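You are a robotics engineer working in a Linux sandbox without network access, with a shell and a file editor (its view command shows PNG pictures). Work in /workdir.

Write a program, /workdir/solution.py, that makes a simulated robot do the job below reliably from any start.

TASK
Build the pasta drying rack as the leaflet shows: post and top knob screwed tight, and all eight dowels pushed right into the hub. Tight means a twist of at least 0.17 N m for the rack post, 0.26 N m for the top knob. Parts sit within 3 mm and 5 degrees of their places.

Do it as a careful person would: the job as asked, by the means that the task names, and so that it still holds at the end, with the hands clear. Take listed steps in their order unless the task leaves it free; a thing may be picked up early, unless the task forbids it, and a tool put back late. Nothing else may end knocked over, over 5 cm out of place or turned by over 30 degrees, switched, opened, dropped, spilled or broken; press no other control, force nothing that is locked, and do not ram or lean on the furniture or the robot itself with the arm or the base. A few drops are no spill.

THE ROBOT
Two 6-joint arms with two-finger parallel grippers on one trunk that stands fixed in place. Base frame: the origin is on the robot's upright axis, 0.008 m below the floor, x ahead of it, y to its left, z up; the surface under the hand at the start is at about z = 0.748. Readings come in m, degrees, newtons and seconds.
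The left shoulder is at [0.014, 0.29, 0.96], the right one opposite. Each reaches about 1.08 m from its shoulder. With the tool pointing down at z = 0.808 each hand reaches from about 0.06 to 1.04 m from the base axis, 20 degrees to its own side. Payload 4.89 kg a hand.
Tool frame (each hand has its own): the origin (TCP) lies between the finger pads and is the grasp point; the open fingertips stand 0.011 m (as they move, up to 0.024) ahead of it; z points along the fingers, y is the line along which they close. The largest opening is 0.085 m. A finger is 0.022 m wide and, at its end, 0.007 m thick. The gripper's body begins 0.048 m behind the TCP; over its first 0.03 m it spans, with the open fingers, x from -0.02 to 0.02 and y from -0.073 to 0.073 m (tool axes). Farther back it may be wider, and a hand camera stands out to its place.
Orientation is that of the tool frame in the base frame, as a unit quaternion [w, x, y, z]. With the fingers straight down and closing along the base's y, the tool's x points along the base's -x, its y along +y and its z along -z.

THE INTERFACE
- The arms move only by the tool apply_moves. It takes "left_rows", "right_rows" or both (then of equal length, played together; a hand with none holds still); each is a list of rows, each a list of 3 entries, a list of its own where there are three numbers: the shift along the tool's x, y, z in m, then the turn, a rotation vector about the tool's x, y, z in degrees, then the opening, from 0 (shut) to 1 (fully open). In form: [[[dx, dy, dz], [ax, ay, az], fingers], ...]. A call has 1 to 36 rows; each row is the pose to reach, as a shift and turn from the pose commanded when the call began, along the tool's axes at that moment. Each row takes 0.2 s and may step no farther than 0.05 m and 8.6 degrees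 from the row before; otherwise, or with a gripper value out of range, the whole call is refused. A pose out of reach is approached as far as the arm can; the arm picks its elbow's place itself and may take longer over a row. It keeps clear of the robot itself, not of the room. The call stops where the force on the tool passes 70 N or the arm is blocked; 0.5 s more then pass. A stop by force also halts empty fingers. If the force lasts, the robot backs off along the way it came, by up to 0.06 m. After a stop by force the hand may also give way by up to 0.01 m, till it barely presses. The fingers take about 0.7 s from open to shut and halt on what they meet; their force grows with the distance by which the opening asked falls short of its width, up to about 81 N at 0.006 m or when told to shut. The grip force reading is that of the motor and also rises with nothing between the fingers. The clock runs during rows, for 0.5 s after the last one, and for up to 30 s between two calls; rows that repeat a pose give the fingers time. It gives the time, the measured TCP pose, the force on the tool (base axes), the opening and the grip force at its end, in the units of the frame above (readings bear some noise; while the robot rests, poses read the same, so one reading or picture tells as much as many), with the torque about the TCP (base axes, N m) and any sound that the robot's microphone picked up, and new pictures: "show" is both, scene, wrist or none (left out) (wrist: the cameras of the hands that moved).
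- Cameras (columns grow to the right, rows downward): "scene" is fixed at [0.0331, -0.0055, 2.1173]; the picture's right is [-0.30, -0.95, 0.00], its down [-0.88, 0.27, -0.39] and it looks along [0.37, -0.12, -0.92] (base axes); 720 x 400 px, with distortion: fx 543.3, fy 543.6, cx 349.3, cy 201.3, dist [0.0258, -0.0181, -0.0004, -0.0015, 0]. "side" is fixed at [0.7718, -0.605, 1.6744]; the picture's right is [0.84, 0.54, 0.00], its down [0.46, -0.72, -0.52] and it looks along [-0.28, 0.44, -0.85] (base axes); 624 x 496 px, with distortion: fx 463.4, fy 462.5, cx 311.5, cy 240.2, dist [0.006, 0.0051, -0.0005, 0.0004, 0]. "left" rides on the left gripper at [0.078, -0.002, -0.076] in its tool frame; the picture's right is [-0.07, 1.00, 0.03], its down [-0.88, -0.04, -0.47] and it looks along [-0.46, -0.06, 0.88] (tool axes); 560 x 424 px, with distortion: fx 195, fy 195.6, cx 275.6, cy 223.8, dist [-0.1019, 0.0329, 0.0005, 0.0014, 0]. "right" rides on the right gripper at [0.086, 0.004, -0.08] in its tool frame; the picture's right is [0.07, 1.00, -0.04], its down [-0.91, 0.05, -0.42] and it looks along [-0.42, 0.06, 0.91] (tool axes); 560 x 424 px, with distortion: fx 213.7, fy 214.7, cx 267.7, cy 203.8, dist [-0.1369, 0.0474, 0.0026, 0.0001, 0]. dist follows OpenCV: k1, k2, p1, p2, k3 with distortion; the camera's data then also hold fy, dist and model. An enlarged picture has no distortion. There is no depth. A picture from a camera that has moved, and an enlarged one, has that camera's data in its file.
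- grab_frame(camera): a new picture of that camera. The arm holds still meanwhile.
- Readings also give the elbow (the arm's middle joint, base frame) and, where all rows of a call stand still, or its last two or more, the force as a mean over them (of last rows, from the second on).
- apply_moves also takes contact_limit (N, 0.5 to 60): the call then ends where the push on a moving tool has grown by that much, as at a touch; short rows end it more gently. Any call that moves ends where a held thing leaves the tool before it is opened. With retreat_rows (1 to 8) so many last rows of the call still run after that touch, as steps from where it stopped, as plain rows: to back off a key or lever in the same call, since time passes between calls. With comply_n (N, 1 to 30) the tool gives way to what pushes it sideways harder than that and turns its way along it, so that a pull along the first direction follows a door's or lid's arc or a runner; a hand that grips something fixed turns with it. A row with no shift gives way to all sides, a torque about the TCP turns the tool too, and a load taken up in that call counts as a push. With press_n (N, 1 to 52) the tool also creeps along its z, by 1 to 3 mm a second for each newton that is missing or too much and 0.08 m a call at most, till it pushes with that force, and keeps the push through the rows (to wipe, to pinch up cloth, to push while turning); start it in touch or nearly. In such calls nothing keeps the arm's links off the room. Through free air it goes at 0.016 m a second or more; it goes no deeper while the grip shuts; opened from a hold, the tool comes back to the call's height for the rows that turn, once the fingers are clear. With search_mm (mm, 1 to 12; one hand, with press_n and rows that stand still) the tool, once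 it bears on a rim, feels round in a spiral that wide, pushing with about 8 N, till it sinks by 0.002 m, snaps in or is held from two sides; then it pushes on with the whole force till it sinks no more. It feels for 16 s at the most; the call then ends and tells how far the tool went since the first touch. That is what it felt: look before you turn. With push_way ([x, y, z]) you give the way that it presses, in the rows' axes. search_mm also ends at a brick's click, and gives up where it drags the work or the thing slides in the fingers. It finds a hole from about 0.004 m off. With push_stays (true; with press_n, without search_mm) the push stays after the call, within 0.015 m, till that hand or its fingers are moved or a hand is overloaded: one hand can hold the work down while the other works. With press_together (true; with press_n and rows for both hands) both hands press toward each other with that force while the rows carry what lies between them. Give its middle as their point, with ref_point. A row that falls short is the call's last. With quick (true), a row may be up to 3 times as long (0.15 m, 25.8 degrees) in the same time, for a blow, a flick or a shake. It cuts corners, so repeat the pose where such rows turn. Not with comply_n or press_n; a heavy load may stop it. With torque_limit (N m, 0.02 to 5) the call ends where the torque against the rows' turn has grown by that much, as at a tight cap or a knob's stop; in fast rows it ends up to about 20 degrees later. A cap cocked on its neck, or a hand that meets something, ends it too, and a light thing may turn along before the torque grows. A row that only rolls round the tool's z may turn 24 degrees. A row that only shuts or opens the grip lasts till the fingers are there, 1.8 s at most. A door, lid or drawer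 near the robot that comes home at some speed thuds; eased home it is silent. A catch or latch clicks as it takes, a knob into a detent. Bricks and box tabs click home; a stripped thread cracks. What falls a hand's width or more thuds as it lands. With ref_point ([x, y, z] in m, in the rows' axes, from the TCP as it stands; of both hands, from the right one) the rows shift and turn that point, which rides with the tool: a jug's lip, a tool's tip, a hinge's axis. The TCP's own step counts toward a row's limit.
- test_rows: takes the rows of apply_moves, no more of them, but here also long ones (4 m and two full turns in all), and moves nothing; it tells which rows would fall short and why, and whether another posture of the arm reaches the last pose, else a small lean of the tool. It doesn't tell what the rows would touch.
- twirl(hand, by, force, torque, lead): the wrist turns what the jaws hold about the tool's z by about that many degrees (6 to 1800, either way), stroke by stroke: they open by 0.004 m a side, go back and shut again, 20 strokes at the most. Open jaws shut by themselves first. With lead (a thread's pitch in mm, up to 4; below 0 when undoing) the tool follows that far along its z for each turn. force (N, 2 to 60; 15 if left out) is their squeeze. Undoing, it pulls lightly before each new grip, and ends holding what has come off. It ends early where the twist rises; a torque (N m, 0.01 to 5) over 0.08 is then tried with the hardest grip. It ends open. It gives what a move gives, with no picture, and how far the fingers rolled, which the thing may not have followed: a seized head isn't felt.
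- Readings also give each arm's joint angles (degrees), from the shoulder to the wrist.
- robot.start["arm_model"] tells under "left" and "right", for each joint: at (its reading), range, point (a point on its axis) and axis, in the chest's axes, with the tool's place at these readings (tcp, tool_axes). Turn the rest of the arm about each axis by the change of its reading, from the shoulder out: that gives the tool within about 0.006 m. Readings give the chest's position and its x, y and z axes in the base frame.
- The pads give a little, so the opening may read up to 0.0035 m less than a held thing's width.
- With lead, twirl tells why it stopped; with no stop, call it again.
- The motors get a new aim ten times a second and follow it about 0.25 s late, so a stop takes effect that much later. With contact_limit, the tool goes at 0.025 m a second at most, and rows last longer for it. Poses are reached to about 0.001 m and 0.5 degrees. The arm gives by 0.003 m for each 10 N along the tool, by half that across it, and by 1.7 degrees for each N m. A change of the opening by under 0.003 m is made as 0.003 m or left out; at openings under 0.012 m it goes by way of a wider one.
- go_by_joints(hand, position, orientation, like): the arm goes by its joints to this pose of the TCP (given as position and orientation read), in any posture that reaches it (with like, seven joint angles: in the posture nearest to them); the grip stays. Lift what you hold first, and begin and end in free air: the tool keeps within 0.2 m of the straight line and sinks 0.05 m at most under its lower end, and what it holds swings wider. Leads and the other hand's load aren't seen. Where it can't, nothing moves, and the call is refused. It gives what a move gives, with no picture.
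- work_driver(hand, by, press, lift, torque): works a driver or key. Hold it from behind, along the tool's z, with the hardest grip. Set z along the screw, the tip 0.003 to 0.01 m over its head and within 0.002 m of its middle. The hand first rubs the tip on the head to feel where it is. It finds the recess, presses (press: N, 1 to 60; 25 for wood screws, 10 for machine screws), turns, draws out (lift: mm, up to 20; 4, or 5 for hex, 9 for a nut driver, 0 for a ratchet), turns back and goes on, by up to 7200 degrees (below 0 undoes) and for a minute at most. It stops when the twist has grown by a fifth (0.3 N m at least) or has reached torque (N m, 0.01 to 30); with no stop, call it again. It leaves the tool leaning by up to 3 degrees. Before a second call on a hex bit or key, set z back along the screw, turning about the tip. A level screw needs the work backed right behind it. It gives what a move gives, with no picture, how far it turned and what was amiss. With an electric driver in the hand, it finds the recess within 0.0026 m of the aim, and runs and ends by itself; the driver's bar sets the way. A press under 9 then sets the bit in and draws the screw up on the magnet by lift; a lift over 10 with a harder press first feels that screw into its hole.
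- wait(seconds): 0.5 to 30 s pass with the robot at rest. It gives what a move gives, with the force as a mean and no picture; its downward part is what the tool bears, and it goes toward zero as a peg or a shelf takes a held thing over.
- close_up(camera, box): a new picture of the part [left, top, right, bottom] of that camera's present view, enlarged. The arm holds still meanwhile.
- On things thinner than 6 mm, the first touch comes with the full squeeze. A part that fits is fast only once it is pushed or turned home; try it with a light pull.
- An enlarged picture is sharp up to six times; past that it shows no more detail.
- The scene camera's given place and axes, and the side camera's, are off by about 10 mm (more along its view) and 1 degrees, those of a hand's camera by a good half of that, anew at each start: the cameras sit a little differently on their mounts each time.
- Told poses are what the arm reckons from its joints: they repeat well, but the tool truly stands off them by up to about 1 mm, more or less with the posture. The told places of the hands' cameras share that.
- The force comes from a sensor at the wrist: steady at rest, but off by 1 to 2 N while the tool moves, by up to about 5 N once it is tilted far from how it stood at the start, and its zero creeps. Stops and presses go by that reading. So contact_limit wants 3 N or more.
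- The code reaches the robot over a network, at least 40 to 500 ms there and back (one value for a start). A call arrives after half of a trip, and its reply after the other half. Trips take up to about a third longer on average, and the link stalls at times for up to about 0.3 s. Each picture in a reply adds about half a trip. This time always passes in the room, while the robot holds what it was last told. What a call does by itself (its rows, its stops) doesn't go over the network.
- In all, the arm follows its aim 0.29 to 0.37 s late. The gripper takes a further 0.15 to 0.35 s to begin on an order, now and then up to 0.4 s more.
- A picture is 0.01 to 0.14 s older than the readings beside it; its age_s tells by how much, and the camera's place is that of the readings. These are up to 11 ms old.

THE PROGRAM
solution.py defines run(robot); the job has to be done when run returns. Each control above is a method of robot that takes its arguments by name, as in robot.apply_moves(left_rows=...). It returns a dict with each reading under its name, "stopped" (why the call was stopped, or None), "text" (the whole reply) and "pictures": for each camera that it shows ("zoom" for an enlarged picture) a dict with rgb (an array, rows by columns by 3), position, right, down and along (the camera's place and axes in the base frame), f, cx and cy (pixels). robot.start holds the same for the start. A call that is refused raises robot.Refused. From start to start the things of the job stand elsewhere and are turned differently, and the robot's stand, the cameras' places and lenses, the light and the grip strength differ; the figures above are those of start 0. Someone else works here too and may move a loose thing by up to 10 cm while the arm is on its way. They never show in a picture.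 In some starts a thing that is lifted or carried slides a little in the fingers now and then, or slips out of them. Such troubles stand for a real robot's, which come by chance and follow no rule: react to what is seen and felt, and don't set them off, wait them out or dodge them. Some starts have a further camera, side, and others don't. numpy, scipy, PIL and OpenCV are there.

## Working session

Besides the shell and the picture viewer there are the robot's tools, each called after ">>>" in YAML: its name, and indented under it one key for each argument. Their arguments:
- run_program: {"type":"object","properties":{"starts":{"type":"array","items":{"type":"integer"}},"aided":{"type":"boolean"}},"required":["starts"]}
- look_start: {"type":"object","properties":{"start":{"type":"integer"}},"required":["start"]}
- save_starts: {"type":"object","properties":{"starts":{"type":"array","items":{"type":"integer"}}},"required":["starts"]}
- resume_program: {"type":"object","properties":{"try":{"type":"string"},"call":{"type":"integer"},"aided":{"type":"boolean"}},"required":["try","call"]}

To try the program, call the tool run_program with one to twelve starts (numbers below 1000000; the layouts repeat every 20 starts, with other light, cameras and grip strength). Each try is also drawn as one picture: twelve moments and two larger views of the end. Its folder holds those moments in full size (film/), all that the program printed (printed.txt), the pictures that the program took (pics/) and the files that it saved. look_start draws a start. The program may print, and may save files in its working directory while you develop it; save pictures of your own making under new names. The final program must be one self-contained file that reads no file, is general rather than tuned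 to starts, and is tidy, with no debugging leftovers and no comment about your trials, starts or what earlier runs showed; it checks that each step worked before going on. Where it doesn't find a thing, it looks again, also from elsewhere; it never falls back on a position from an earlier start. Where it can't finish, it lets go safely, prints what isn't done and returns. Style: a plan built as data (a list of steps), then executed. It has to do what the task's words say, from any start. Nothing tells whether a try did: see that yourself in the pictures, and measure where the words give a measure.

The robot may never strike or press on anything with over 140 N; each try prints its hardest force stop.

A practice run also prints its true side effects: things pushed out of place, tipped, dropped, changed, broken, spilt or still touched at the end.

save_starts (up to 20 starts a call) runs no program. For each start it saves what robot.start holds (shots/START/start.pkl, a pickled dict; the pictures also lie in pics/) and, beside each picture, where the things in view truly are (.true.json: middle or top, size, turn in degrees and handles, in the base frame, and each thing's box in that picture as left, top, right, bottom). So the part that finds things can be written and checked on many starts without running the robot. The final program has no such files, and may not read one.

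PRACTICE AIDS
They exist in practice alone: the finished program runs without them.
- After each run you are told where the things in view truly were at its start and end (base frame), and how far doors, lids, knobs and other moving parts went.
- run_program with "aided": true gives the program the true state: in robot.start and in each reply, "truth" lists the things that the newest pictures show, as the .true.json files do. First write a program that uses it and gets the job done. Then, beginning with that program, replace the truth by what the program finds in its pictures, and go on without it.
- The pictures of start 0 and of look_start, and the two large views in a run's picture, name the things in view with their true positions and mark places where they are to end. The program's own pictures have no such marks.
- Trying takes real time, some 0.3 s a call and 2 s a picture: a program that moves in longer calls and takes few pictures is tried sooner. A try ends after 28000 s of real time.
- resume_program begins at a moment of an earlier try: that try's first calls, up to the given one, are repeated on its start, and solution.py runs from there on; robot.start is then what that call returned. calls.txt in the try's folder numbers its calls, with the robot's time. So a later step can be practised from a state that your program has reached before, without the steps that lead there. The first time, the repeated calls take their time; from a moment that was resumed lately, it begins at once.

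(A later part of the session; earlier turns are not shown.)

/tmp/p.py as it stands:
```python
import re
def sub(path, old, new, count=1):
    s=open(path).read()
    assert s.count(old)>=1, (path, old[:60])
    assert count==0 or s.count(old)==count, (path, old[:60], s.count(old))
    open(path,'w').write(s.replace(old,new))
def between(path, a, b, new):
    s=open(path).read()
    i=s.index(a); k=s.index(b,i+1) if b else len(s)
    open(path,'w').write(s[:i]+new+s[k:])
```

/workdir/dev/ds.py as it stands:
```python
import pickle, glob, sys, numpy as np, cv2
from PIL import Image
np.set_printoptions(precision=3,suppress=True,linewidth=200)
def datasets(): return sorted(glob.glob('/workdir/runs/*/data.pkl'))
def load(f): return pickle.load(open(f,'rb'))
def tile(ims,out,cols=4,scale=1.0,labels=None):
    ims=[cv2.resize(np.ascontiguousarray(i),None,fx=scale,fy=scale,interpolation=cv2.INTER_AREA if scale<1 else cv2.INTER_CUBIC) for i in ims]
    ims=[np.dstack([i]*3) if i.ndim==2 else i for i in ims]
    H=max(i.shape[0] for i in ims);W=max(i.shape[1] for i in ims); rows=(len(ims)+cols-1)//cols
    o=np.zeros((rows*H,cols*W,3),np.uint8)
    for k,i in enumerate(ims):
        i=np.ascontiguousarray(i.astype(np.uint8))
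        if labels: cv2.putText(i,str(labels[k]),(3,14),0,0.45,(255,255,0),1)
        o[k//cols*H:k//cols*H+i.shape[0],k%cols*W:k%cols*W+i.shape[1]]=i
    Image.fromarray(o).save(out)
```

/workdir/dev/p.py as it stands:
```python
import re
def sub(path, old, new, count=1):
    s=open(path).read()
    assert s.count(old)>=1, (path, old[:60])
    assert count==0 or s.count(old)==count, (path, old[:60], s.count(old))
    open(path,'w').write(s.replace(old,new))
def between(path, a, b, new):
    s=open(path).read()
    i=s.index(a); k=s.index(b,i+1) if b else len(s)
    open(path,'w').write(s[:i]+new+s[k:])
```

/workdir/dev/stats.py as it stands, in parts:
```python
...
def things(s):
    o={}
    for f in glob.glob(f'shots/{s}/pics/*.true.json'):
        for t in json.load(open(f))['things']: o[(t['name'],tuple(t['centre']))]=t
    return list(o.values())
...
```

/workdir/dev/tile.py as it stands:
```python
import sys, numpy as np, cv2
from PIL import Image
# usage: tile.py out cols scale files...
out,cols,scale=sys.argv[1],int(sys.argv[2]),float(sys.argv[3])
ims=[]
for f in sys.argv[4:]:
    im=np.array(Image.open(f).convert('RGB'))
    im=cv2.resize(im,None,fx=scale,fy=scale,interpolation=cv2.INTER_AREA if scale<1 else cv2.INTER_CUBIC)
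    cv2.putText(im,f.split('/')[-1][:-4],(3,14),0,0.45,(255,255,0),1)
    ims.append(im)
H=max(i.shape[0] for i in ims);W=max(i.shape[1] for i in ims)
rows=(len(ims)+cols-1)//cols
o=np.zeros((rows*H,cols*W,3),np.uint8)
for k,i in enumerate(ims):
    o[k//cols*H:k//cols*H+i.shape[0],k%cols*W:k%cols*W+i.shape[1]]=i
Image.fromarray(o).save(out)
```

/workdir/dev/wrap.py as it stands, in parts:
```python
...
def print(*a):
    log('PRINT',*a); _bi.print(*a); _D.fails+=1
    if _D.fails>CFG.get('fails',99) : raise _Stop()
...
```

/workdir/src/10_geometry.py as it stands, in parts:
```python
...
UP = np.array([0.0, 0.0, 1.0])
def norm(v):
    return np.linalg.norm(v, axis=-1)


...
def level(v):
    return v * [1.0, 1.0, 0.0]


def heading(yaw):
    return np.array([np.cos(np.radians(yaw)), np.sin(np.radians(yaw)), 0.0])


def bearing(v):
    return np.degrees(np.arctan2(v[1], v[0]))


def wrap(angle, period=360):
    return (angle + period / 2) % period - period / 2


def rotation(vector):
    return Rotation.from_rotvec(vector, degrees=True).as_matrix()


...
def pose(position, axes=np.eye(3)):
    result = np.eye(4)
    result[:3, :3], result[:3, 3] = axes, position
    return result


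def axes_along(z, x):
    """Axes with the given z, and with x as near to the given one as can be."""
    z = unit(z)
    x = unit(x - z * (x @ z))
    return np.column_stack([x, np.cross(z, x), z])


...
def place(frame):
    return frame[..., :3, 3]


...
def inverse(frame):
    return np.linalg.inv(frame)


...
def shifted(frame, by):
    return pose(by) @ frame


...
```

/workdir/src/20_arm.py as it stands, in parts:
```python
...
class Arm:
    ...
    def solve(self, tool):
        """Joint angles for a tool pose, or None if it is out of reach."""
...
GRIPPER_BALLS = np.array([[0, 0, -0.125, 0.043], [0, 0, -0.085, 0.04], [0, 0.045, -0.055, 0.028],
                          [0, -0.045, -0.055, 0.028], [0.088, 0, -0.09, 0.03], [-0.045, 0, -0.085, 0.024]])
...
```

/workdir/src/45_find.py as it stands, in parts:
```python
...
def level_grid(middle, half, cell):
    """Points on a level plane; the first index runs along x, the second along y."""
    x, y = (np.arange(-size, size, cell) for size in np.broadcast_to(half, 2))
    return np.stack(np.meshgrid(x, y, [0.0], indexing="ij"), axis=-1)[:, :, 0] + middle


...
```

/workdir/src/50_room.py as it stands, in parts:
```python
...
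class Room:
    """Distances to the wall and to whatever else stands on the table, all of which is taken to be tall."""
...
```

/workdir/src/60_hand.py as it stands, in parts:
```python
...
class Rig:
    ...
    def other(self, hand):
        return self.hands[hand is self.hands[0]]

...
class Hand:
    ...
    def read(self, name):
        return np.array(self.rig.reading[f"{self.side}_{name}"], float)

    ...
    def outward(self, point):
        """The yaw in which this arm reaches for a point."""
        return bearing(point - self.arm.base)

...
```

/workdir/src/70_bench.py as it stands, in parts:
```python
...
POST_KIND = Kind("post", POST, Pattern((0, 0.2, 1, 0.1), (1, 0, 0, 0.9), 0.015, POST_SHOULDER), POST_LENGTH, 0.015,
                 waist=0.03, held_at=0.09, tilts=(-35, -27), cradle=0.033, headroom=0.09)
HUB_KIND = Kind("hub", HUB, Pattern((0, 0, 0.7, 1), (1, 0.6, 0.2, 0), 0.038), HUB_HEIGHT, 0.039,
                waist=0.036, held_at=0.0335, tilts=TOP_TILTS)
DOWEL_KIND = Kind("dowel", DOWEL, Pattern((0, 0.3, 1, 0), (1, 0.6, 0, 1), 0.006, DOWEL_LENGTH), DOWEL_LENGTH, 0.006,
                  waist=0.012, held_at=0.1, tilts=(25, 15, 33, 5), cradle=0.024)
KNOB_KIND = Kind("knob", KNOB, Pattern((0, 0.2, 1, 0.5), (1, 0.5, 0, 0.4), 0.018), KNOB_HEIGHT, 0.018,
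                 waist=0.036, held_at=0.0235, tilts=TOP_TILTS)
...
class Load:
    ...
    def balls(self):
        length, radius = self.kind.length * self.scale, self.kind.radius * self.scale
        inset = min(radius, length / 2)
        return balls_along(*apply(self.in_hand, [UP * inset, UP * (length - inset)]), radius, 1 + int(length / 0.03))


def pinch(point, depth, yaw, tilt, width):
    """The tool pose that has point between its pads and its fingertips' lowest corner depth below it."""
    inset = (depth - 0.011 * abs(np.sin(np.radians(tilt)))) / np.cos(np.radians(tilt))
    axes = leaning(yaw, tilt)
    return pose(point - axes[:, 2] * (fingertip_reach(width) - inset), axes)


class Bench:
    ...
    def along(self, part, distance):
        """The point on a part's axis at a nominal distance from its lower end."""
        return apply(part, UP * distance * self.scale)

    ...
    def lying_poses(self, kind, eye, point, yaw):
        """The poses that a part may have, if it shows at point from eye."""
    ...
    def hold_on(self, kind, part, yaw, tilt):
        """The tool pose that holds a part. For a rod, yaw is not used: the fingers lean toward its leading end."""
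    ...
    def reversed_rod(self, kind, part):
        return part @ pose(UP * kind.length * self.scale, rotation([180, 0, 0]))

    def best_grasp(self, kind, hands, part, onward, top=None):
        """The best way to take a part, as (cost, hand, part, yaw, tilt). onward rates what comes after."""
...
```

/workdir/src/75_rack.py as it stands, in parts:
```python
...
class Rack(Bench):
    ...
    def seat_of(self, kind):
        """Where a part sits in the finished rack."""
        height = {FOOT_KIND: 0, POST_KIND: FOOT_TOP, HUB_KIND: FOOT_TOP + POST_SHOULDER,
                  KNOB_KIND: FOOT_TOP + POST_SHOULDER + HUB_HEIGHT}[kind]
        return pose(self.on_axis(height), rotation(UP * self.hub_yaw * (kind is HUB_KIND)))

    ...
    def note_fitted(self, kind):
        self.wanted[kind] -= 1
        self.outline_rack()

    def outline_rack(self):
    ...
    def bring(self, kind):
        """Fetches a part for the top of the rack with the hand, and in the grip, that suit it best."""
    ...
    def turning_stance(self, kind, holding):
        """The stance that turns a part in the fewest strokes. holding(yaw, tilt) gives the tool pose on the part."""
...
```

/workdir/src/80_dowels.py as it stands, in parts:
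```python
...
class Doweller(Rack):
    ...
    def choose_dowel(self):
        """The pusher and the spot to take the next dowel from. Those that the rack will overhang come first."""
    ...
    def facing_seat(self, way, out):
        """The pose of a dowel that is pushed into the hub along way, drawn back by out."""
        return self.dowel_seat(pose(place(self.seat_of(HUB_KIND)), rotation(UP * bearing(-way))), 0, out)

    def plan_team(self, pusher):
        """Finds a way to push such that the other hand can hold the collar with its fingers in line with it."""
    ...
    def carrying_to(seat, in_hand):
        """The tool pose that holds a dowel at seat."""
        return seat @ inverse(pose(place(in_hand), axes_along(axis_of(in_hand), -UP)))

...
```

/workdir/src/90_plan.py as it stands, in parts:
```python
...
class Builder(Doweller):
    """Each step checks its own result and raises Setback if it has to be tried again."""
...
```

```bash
            guesses = [self.best_fit(views, kind, guesses, [0.004] * 3 + [3, 3, 10], 0.012, 0.8)[0]]
        part, support = self.best_fit(views, kind, guesses, spread, 0.012, 0.75, about=about, hiders=hiders)
        if support < 0.5:
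            raise Setback(f"the {kind.name} cannot be made out in the fingers")
        load.in_hand = inverse(tool) @ part
        return part

    def rest(self, *hands):''')
between(B,'    def overview(','    def calibrate(','''    def overview(self):
        """Pictures of the table from above, from other places each time. Both hands end at rest."""
        views = [] if self.overviews else [View(hand.camera.wide, hand.camera, hand.width) for hand in self.hands]
        for hand in sorted(self.hands, key=lambda hand: -hand.flank * place(hand.now)[1]):
            hand.opening = FULL_OPENING
            self.rest(hand)
            views.append(hand.picture())
        x, y, yaw = ((0.62, 0.2, -25), (0.5, 0.1, 0), (0.66, 0.36, -70), (0.62, 0.12, 50))[self.overviews % 4]
        self.overviews += 1
        for hand in self.hands:
            self.pilot.travel(hand, pose([x, y * hand.flank, 1.19], leaning(yaw * hand.flank)))
            views.append(hand.picture())
            self.rest(hand)
        return views

    def find_foot(self, views):
        """Finds the foot roughly. A place that was measured closely is kept unless the foot has left it."""
        top = TopView(views, [0.7, 0, self.table + FOOT_TOP], (0.45, 0.7), 0.004)
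        scales = (0.94, 1.0, 1.07) if self.base is None else (self.scale,)
        found = [spot for scale in scales for spot in top.find(FOOT_KIND.pattern, scale, 0.25)]
        if not found:
            raise Setback("the foot is not in view")
        base = max(found, key=lambda spot: spot[0])[1] - UP * FOOT_TOP
        if self.base is None or norm(base - self.base) > 0.012:
            self.base = base

    def find_parts(self, views):
        """Notes where the loose parts seem to be, and returns balls that cover them."""
        top = TopView(views, [0.68, 0, self.table + 0.024], (0.5, 0.9), 0.002, self.rack_hiders())
        taken = np.empty((0, 4))
        for kind, count in self.wanted.items():
            found = [(score - 0.25 * sum(kind is other and norm(point - at) < 0.02 for other, at in self.duds), point, yaw)
                     for score, point, yaw in (top.find(kind.pattern, self.scale, 0.25) if count else [])
                     if self.pilot.room.beyond_edges(point).max() < 0
                     and (norm(level(taken[:, :3] - point)) > taken[:, 3]).all()]
            self.spots[kind] = [spot[1:] for spot in sorted(found, key=lambda spot: -spot[0])[:count]]
            for point, yaw in self.spots[kind]:
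                half = heading(yaw) * self.scale * (kind.length - kind.pattern.length / 2) * bool(kind.cradle)
                taken = np.vstack([taken, balls_along(point - half, point + half, kind.radius + 0.004, 25)])
        return taken

    def map_room(self, views):
        """Finds the loose parts, and maps everything else on the table as an obstacle."""
        foot = np.array([[*self.base, 0.11 * self.scale]])
        self.pilot.room = Room(views, self.table, foot)
        self.pilot.room = Room(views, self.table, np.vstack([foot, self.find_parts(views) + [0, 0, 0, 0.03]]))
        self.pilot.floor = self.table + 0.025

''')
R='src/50_room.py'
sub(R,'def __init__(self, views, table, parts, hiders=()):','def __init__(self, views, table, parts):')
sub(R,'(0.7, 1.1), self.CELL, hiders)','(0.7, 1.1), self.CELL)')
between(B,'        def seen_from(view):','        return wide','''        def match(scale):
            def seen_from(view):
                return lambda values: (view.eye @ inverse(view.eye @ nudge(values))
                                       @ pose(self.base + values[6:9], np.eye(3) * (scale + values[9])))

            sights = [Sight(view, FOOT, seen_from(view), gripper_hiders(view.tool, view.opening)) for view in close]
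            return *fit(sights, [0.006] * 3 + [0.7] * 3 + [0.02] * 3 + [0.05], 0.035), scale

        values, support, scale = max(map(match, (0.95, 1.0, 1.05)), key=lambda result: result[1])
        if support < 0.7:
            raise Setback("the views of the foot do not agree")
        hand.camera.correction, hand.camera.calibrated = nudge(values), True
        self.base, self.scale = self.base + values[6:9], scale + values[9]
''')
sub(B,'''                part, support = max((self.refine([close], kind, guess, self.lying_spread(kind), 0.007)
                                     for guess in guesses), key=lambda result: result[1])
''','''                part, support = self.best_fit([close], kind, guesses, self.lying_spread(kind), 0.007, 1)
''')
sub(B,'def grasps(','def best_grasp(')
sub(B,'self.grasps(','self.best_grasp(')
sub(B,'''                options.append((cost, hand, end, yaw, tilt))
        return min(options, key=lambda option: option[0])''','''                options.append((cost, hand, end, yaw, tilt))
        return cheapest(options)''')
sub(B,'return min(options, key=lambda option: option[0])[1:]','return cheapest(options)[1:]')
sub(B,'if cost > 12:','if cost > TOO_AWKWARD:')
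between(B,'    def let_go(',None,'''    def let_go(self, hand, rise=0.06):
        """Opens the fingers and draws the hand up and away."""
        hand.load = None
        hand.grip(min(hand.width + 0.02, FULL_OPENING))
        self.draw_back(hand, rise)

    def draw_back(self, hand, rise):
        hand.play(line(hand.aim, self.raised(hand, rise), 0.02))

    @staticmethod
    def raised(hand, rise):
        """A pose above the hand's present one, drawn toward the shoulder if it would be out of reach."""
        inward = unit(level(hand.arm.base - place(hand.aim)))
        goals = [shifted(hand.aim, UP * rise + inward * back) for back in (0, 0.01, 0.02, 0.04)]
        return next((goal for goal in goals if hand.arm.solve(goal) is not None), goals[-1])

''')
W='dev/wrap.py'
sub(W,"_hook(Bench,'grasps',_grasps)","_hook(Bench,'best_grasp',_grasps)")
sub(W,"_hook(Builder,'push_home',lambda r,b,w,t,*a,**k:log('push',r,'of',round(t,4)))","_hook(Builder,'push',lambda r,b,w,t,*a,**k:log('pushed %.1f of %.1f sliding %.0f home %s'%(r.gone*1000,t*1000,r.sliding,r.home)))")
sub(W,"_hook(Builder,'screw_down',lambda r,*a,**k:log('screw_down turned',r))","_hook(Builder,'screw_down',lambda r,b,s,t:log('screw_down turned',b.turned_by[t.kind]))")
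sub(W,"'sight_load','inspect')","'sight_load','press_dowel')")
sub(W,"_hook(Builder,'form_team',lambda r,b,*a:log('team way %.0f'%bearing(b.team.way),'offset',b.team.offset*1000))","""def _team(r,b,*a):
    if b.team is not getattr(_D,'team',None): _D.team=b.team; log('team way %.0f'%bearing(b.team.way),'offset',b.team.offset*1000)
_hook(Builder,'form_team',_team)""")
sub(W,"""s=f'{kind.name} at {c.round(4)} axis {axis_of(part)} sup {_D.best:.2f}'""","""s=f'{kind.name} at {(c*1000).round().astype(int)} ax {axis_of(part)} sup {_D.best:.2f}'""")
EOF
python3 /tmp/e.py && dev/mk.sh "dict(fails=4,trace=('push','lower_on','set_knob','tighten'))" && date
```

```text
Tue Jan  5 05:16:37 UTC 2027bash: git: command not found
```

```bash
cd /workdir && cat dev/dv.py | head -20; cat > dev/plan_check.py <<'EOF'
# offline check of grasp / team / stance planning on true layouts
import sys,glob,pickle; sys.path.insert(0,'/workdir/dev')
from stats import things
for f in sorted(glob.glob('/workdir/src/*.py')): exec(open(f).read())
np.set_printoptions(precision=2,suppress=True,linewidth=200)
def make(s):
    class R: start=pickle.load(open(f'shots/{s}/start.pkl','rb'))
    b=Builder(R); T=things(s); g=lambda n:[t for t in T if t['name']==n]
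    b.scale=g('rack post')[0]['size'][2]/0.269; b.base=np.array(g('marble foot')[0]['centre'])-UP*0.016*b.scale
    b.pilot.floor=b.table+0.025
    room=Room.__new__(Room); ground=level_grid([0.7,0,b.table],(0.7,1.1),0.01); room.corner=ground[0,0]; H=-np.ones(ground.shape[:2])
    for t in T:
        if t['name'] in('marble foot','rack hub','top knob','rack post','drying dowel') or 'cradle' in t['name']: continue
        loc=(ground-t['centre'])@rotation(UP*t['yaw']); H[(np.abs(loc[...,:2])<np.array(t['size'][:2])/2+0.02).all(-1)]=0.29
    room.heights=H; room.field=np.float32(ndimage.distance_transform_edt(~(np.arange(0,.8,.01)<=H[...,None]))*.01); b.pilot.room=room
    return b,g
if __name__=='__main__':
  for s in map(int,sys.argv[1:]):
    b,g=make(s); out=f'{s} '
    b.fetch=lambda kind,hands,onward:b.best_grasp(kind,hands,b.part,onward)
    t=g('rack post')[0]; w=heading(t['yaw']+90); b.part=pose(t['centre']-w*0.1345*b.scale,axes_along(w,UP)); r=b.bring(POST_KIND); out+=f'post {r[0]:.1f}{r[1].side[0]}{r[4]} '
    b.note_fitted(POST_KIND)
    try: st=b.turning_stance(POST_KIND,lambda y,t:pinch(b.along(b.seat_of(POST_KIND),0.221),0.011,y,t,0.03)); out+=f'turn {st.hand.side[0]}{st.tilt} {st.low},{st.high} | '
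    except Setback as e: out+=str(e)
    t=g('rack hub')[0]; b.part=pose(level(np.array(t['centre']))+UP*b.table); r=b.bring(HUB_KIND); out+=f'hub {r[0]:.1f}{r[1].side[0]}{r[4]} | '
    b.note_fitted(HUB_KIND)
    b.spots[DOWEL_KIND]=[(np.array(t['centre']),t['yaw']+90) for t in g('drying dowel')]
    for i in range(8):
        try:
            h,n=b.choose_dowel()
            if not b.team or b.team.pusher is not h:
                b.team=b.plan_team(h); st=b.team.holder; out+=f'[{h.side[0]} t{st.tilt} {st.low},{st.high}] '
        except Setback as e: out+=str(e); break
        free=[k for k in range(8) if k not in b.filled]; cw=[k for k in free if all((k-o)%2==0 for o in b.filled)]
        miss=lambda k:wrap(bearing(-b.team.way)-b.hub_yaw-45*k); hole=min(cw or free,key=lambda k:abs(miss(k))); b.hub_yaw+=miss(hole); b.outline_rack()
        p,y=b.spots[DOWEL_KIND].pop(n); o=st.hand; saved=dict(b.rig.reading)
        b.rig.reading[o.side+'_position']=place(st.tool); b.rig.reading[o.side+'_orientation']=np.roll(Rotation.from_matrix(st.tool[:3,:3]).as_quat(),1)
        r=b.best_grasp(DOWEL_KIND,[h],b.lying_poses(DOWEL_KIND,p+UP,p,y)[0],b.pushing_strain); out+=f'{r[0]:.1f}/{r[4]} '
        b.filled.add(hole); b.note_fitted(DOWEL_KIND)
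    t=g('top knob')[0]; b.part=pose(level(np.array(t['centre']))+UP*b.table); r=b.bring(KNOB_KIND); out+=f'| knob {r[0]:.1f}{r[1].side[0]}{r[4]} '
    b.note_fitted(KNOB_KIND)
    try: st=b.turning_stance(KNOB_KIND,lambda y,t:b.hold_on(KNOB_KIND,shifted(b.seat_of(KNOB_KIND),UP*.007),y,t)); out+=f'turn {st.hand.side[0]}{st.tilt} {st.low},{st.high}'
    except Setback as e: out+=str(e)
    print(out,flush=True)
EOF
(python3 dev/plan_check.py 0 1 2 3 4 5 6 7 8 9 > /tmp/a.txt 2>&1 & python3 dev/plan_check.py 10 11 12 13 14 15 16 17 18 19 > /tmp/b.txt 2>&1; wait); cat /tmp/a.txt /tmp/b.txt
```

```text
import sys; sys.path.insert(0,'/workdir/dev')
from ds import *
import glob as _g
exec(''.join(open(f).read() for f in sorted(_g.glob('/workdir/src/*.py'))))
def open_ds(f):
    d=load(f)
    class R: start=d['start']
    rig=Rig(R); cams={h.side:h.camera for h in rig.hands}
    V={}
    for v in d['views']:
        w=View(v['pic'],cams[v['side']],v['width']); w.raw=v; V[v['side'][0]+v['tag']]=w
    return d,rig,V
def overlay(sight,values=None,k=1,im=None):
    im=cv2.resize(sight.view.rgb,None,fx=k,fy=k,interpolation=cv2.INTER_CUBIC) if im is None else im
    px=sight.pixels_at(values); ok=(np.abs(sight.misfit(values))<1+0.0003*sight.density)&(sight.trust>0.3)
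    for p,o in zip(px,ok): cv2.circle(im,tuple(np.rint(((p+0.5)*k-0.5)*16).astype(int).tolist()),12,(0,255,255) if o else (255,0,0),-1,cv2.LINE_AA,4)
    return im
def truth(d,name): return [t for t in d['truth'] if t['name']==name]
def sc(s): return np.diag([s,s,s,1])
def calibrate_ds(d,V):
0 post 0.1l-35 turn r20 -170,150 | hub 0.2r0 | [r t20 -70,80] 0.1/25 0.1/25 0.1/25 0.1/25 [l t0 -200,130] 0.1/25 0.1/25 0.1/25 0.1/25 | knob 0.5r28 turn r0 -180,150
1 post 0.1r-35 turn r20 -170,150 | hub 0.2l0 | [l t0 -180,150] 0.1/33 0.1/33 0.1/33 0.1/33 [r t0 -130,200] 0.1/33 0.1/33 0.2/33 0.2/33 | knob 0.3r10 turn l0 -160,180
2 post 0.1l-35 turn r20 -180,150 | hub 0.2r0 | [r t10 -100,100] 0.5/25 6.5/5 [l t0 -180,150] 0.2/33 0.2/33 0.2/33 0.2/33 9.3/25 11.7/25 | knob 0.5r28 turn r0 -180,150
3 post 0.1r-35 turn l20 -150,180 | hub 0.2l0 | [l t0 -180,150] 0.1/33 0.1/33 0.1/33 0.1/33 [r t0 -130,200] 0.1/33 0.1/33 0.1/33 0.2/33 | knob 0.5r20 turn l0 -160,180
4 post 0.1l-35 turn l20 -110,170 | hub 0.3l28 | [r t0 -150,180] 0.2/33 0.2/33 0.2/33 0.2/33 [l t10 -120,80] 0.1/33 0.1/33 0.1/25 0.2/25 | knob 6.5r36 turn l0 -160,180
5 post 0.1r-35 turn l20 -110,170 | hub 0.1l0 | [r t0 -150,180] 0.1/33 0.1/33 0.1/33 0.1/33 [l t0 -200,130] 0.1/33 0.1/33 0.1/33 0.1/33 | knob 0.5r28 turn l0 -160,180
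6 post 0.1l-35 turn l10 -150,170 | hub 0.2l20 | [r t28 -150,180] 0.2/33 0.2/33 0.1/33 0.1/33 [l t28 -160,130] 0.2/25 0.2/25 0.1/25 0.1/33 | knob 0.7r36 turn r0 -180,160
7 post 0.1l-35 turn l10 -150,180 | hub 0.1l0 | [r t36 -120,140] 0.1/25 0.1/25 0.1/25 0.1/25 [l t28 -110,70] 0.1/33 0.1/33 0.1/33 0.1/33 | knob 10.0r36 turn l0 -160,180
8 post 0.1r-35 turn r20 -180,150 | hub 0.2l10 | [r t10 -120,130] 0.1/33 0.2/33 0.5/25 1.8/15 [l t0 -200,130] 0.1/33 0.1/33 0.1/33 0.1/33 | knob 0.9r36 turn r0 -180,150
9 post 0.1r-35 turn r10 -170,150 | hub 0.2l10 | [l t28 -120,120] 2.3/33 3.6/33 2.0/33 0.5/25 [r t28 -90,90] 0.1/33 0.1/33 0.1/25 0.1/25 | knob 0.5r20 turn r0 -180,160
10 post 0.2l-27 turn r10 -130,130 | hub 0.2l10 | [l t28 -100,90] 0.1/33 0.1/33 0.1/33 0.1/33 [r t28 -60,120] 14.1/5 12.5/5 13.1/5 12.5/5 | knob 1.0r36 turn r10 -100,100
11 post 0.1l-35 turn r10 -170,120 | hub 0.2l0 | [r t0 -150,180] 0.2/33 0.2/33 0.1/33 0.1/33 [l t0 -180,150] 0.2/33 0.1/33 0.2/33 0.2/33 | knob 0.7r36 turn l0 -150,180
12 post 0.1r-35 turn r10 -170,140 | hub 0.4l36 | [l t0 -180,150] 0.2/33 0.2/33 0.1/33 0.1/33 [r t28 -70,110] 0.3/25 1.1/15 3.8/5 3.9/5 | knob 1.1r36 turn r0 -180,150
13 post 0.1r-35 turn r20 -70,70 | hub 0.3l28 | [r t28 -50,60] 0.1/25 0.1/25 0.1/25 0.1/25 [l t20 -60,60] 0.1/25 0.1/25 0.1/25 0.1/25 | knob 7.8r36 turn r20 -50,50
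14 post 0.1l-35 turn l20 -150,180 | hub 0.1l0 | [r t0 -150,180] 0.1/33 0.1/33 0.1/33 0.1/33 [l t10 -150,110] 0.1/33 0.1/33 0.1/33 0.1/33 | knob 0.8r36 turn l0 -150,180
15 post 0.1l-35 turn l20 -150,180 | hub 0.2l0 | [r t0 -160,180] 0.2/33 0.2/33 0.2/33 0.2/33 [l t0 -200,140] 0.1/33 0.1/33 0.1/25 0.1/25 | knob 0.8r36 turn l0 -150,180
16 post 0.1r-35 turn l20 -110,170 | hub 0.1l0 | [r t0 -150,180] 0.2/33 0.2/33 0.2/33 0.1/33 [l t10 -160,100] 0.6/33 3.5/33 3.0/33 2.2/33 | knob 6.1r36 turn l0 -160,180
17 post 0.1r-35 turn l10 -160,170 | hub 0.2l0 | [l t28 -150,140] 0.1/33 0.1/33 0.1/33 0.1/33 [r t28 -80,130] 1.1/25 1.2/15 1.2/15 0.3/25 | knob 0.8r36 turn l0 -160,180
18 post 0.1r-35 turn l20 -150,180 | hub 0.1l0 | [l t0 -180,150] 0.1/25 0.1/25 0.3/25 1.1/15 [r t0 -140,190] 0.2/25 0.2/25 0.2/25 0.2/25 | knob 0.7r28 turn l0 -150,180
19 post 0.1l-35 turn r20 -170,140 | hub 0.2l0 | [r t0 -160,180] 0.1/25 0.1/25 0.1/25 0.1/25 [l t0 -200,140] 0.1/25 0.1/25 0.1/25 0.1/25 | knob 0.6r36 turn l0 -160,180
```

```bash
cd /workdir && mkdir -p bak && cp -r src bak/src_a && cat > /tmp/e.py <<'EOF'
import sys; sys.path.insert(0,'/workdir/dev')
from p import *
P='dev/plan_check.py'
sub(P,"if __name__=='__main__':","""def draw(b,r,kind,name):
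    cost,h,part,yaw,tilt=r; tool=b.hold_on(kind,part,yaw,tilt); o=b.rig.other(h)
    im=np.full((420,900,3),255,np.uint8); S=400
    top=lambda p:(int(260-p[1]*S),int(410-p[0]*S)); side=lambda p:(int(500+p[0]*S),int(410-(p[2]-b.table)*S))
    H=b.pilot.room.heights
    for i,k in np.argwhere(H>0): cv2.circle(im,top(b.pilot.room.corner+[i*.01,k*.01,0]),2,(190,190,190),-1)
    sets=[(np.column_stack([c[0],rr]),col) for (c,rr),col in((h.arm.balls(h.arm.solve(tool),GRIPPER_BALLS),(255,0,0)),(o.arm.balls(o.angles if kind is DOWEL_KIND else o.rest_angles,GRIPPER_BALLS),(0,0,255)))]+[(b.pilot.rack,(0,140,0))]
    if kind is DOWEL_KIND:
        q=h.arm.solve(b.carrying_to(b.facing_seat(b.team.way,0),inverse(tool)@part)); c,rr=h.arm.balls(q,GRIPPER_BALLS); sets.append((np.column_stack([c[0],rr]),(255,170,0)))
    for B,col in sets:
        for x in B:
            for pr in(top,side): cv2.circle(im,pr(x),int(x[3]*S),col,1,cv2.LINE_AA)
    cv2.putText(im,name+' %.1f'%cost,(5,20),0,.7,(0,0,0)); cv2.imwrite(f'/workdir/viz/pc_{name}.png',im[...,::-1])
if __name__=='__main__':""")
sub(P,"        b.filled.add(hole);","        if r[0]>2: draw(b,r,DOWEL_KIND,f'{s}_d{i}')\n        b.filled.add(hole);")
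sub(P,"    b.note_fitted(KNOB_KIND)","    if r[0]>2: draw(b,r,KNOB_KIND,f'{s}_k')\n    b.note_fitted(KNOB_KIND)")
EOF
python3 /tmp/e.py; (python3 dev/plan_check.py 2 10 7 > /tmp/a.txt 2>&1 & python3 dev/plan_check.py 12 13 16 > /tmp/b.txt 2>&1; wait); cd viz; python3 ../dev/tile.py a.png 2 0.85 pc_2_d1.png pc_2_d7.png pc_10_d4.png pc_12_d7.png pc_16_d5.png pc_7_k.png pc_13_k.png pc_16_k.png
```

```text
(no output)
```

View /workdir/viz/a.png

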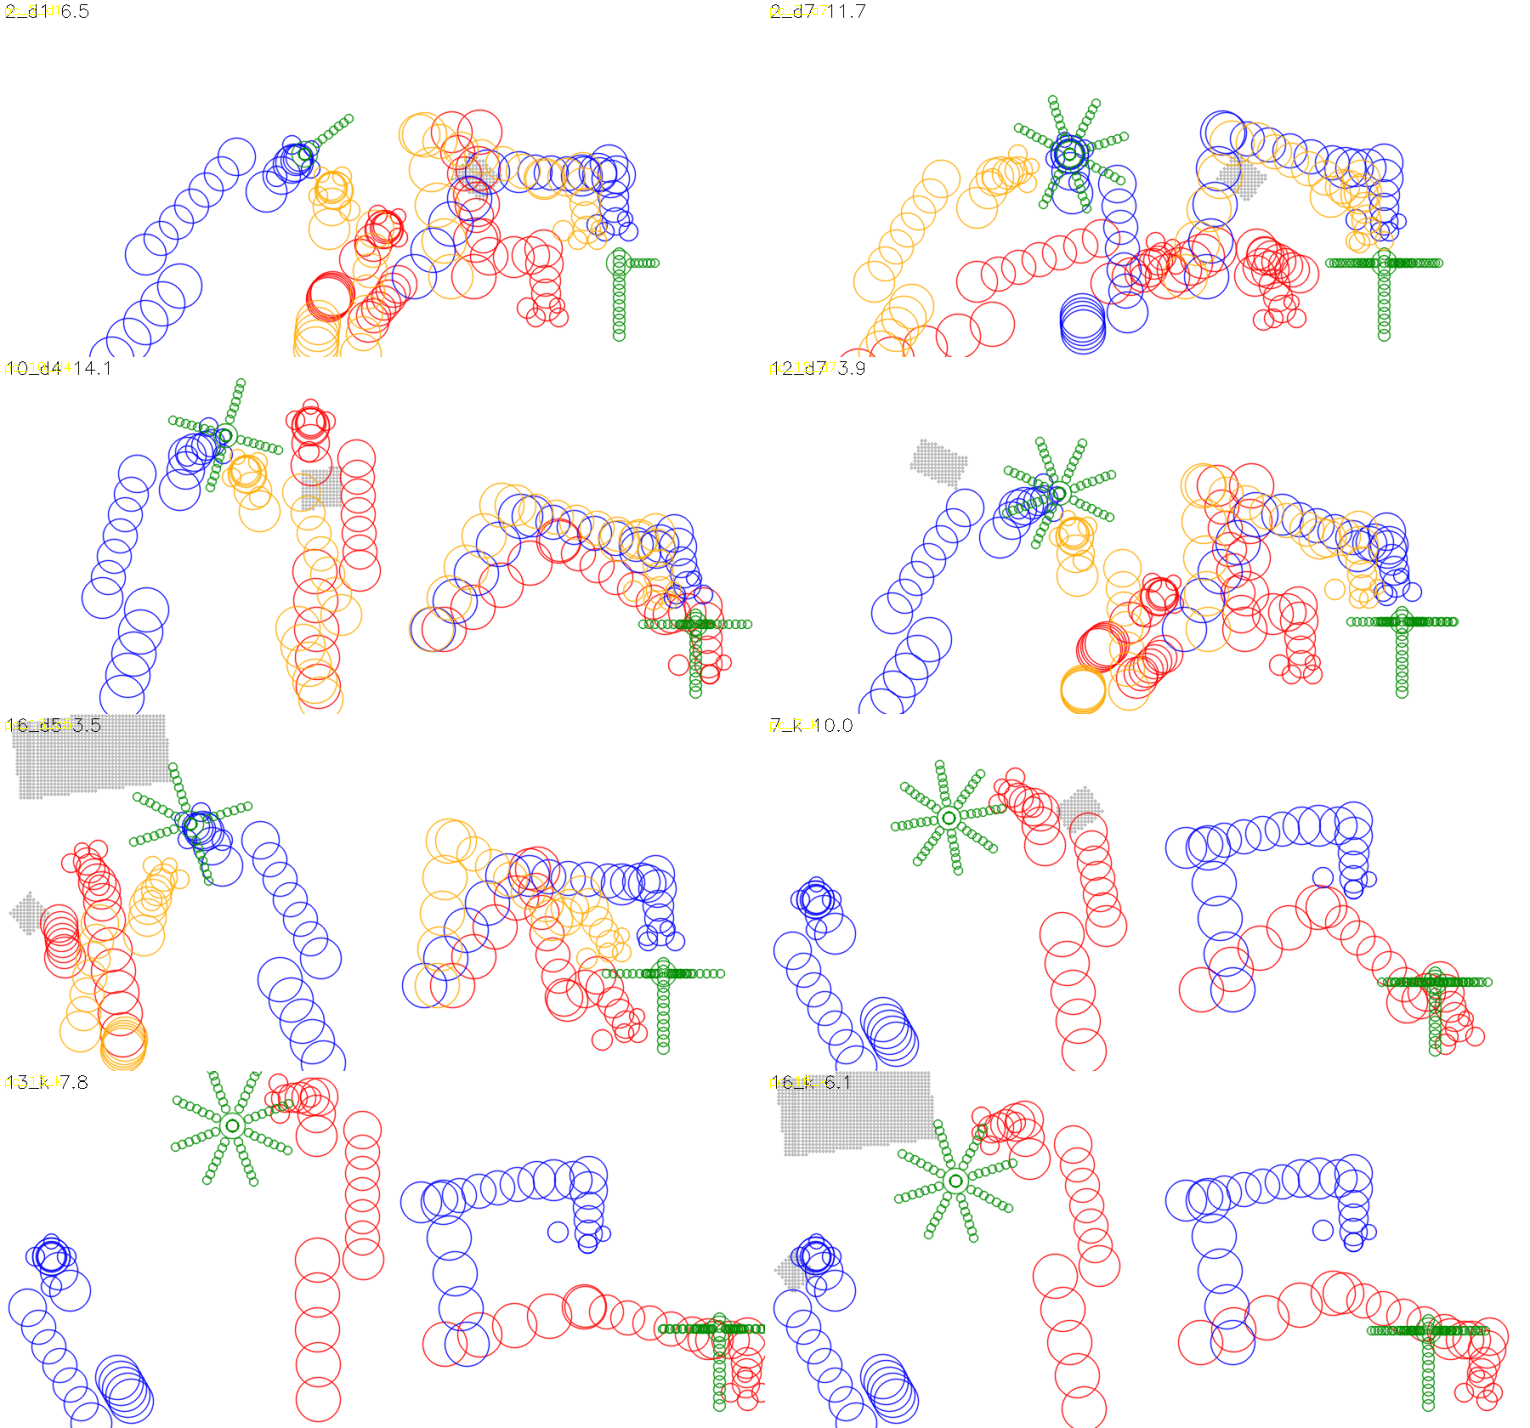

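```bash
cd /workdir && cat > /tmp/g.py <<'EOF'
import sys; sys.path.insert(0,'/workdir/dev')
from plan_check import *
for s in (2,12,18):
    b,g=make(s); h=b.hands[s!=18]
    if s==2: print(h.arm.limits.T)
    h.arm.limits[:,0]-=25; h.arm.limits[:,1]+=25
    for t in g('drying dowel'):
        p=np.array(t['centre'])
        if (p[1]>b.base[1])!=(s==18): continue
        part=b.lying_poses(DOWEL_KIND,p+UP,p,t['yaw']+90)[0]
        print(s,p,'dist %.2f'%norm(level(p-h.arm.base)),'rel yaw %.0f'%wrap(t['yaw']+90-h.outward(p),180))
        for tilt in (25,15,5):
            print('   ',tilt,[None if (q:=h.arm.solve(b.hold_on(DOWEL_KIND,e,0,tilt))) is None else q.round().astype(int).tolist() for e in (part,b.reversed_rod(DOWEL_KIND,part))])
EOF
python3 /tmp/g.py | sed -n '1,18p;31,34p;47,50p'
```

```text
[[-166.  -91.   16.  -62.   22. -171.]
 [ 166.  108.  160.  269.  158.  171.]]
2 [ 0.41 -0.48  0.77] dist 0.35 rel yaw -38
    25 [[-37, 17, 128, 120, 85, -170], [-23, 20, 162, 204, 100, 23]]
    15 [[-36, 12, 135, 132, 87, -168], [-27, 10, 157, 181, 95, 21]]
    5 [[-34, 10, 141, 146, 89, -166], [-30, 6, 152, 163, 92, 18]]
2 [ 0.38 -0.51  0.77] dist 0.33 rel yaw -32
    25 [[-42, 15, 130, 120, 88, -175], [-34, 23, 167, 214, 96, 13]]
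    15 [[-42, 11, 137, 133, 88, -174], [-37, 8, 162, 184, 93, 11]]
    5 [[-41, 8, 144, 147, 89, -173], [-38, 3, 156, 164, 91, 10]]
2 [ 0.34 -0.54  0.77] dist 0.30 rel yaw -26
    25 [[-48, 13, 133, 121, 90, 180], None]
    15 [[-48, 8, 141, 134, 90, 180], [-48, 5, 167, 187, 90, 0]]
    5 [[-48, 5, 148, 148, 90, 180], [-48, -1, 160, 164, 90, 0]]
2 [ 0.31 -0.56  0.77] dist 0.29 rel yaw -18
    25 [[-54, 12, 135, 122, 93, 174], None]
    15 [[-55, 7, 142, 134, 92, 173], [-62, 3, 170, 188, 86, -13]]
    5 [[-56, 3, 149, 148, 91, 172], [-59, -4, 163, 164, 89, -11]]
12 [ 0.35 -0.54  0.76] dist 0.31 rel yaw -21
    25 [[-46, 16, 132, 123, 91, 177], None]
    15 [[-47, 11, 140, 136, 91, 176], [-50, 12, 167, 194, 88, -7]]
    5 [[-47, 8, 147, 150, 90, 176], [-49, 4, 160, 169, 90, -6]]
18 [0.51 0.44 0.76] dist 0.45 rel yaw 37
    25 [[-25, 28, 111, 115, 84, -166], [-12, 25, 146, 194, 101, 25]]
    15 [[-24, 24, 119, 129, 86, -164], [-16, 20, 142, 176, 96, 24]]
    5 [[-22, 22, 126, 143, 88, -162], [-18, 18, 137, 160, 92, 22]]
```

```bash
cd /workdir && ls shots/2/pics/ && python3 dev/tile.py viz/a.png 2 1 shots/2/pics/*scene.png shots/10/pics/*scene.png shots/13/pics/*scene.png shots/16/pics/*scene.png
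```

```text
000_left.json
000_left.png
000_left.true.json
000_right.json
000_right.png
000_right.true.json
000_scene.json
000_scene.png
000_scene.true.json
000_side.json
000_side.png
000_side.true.json
```

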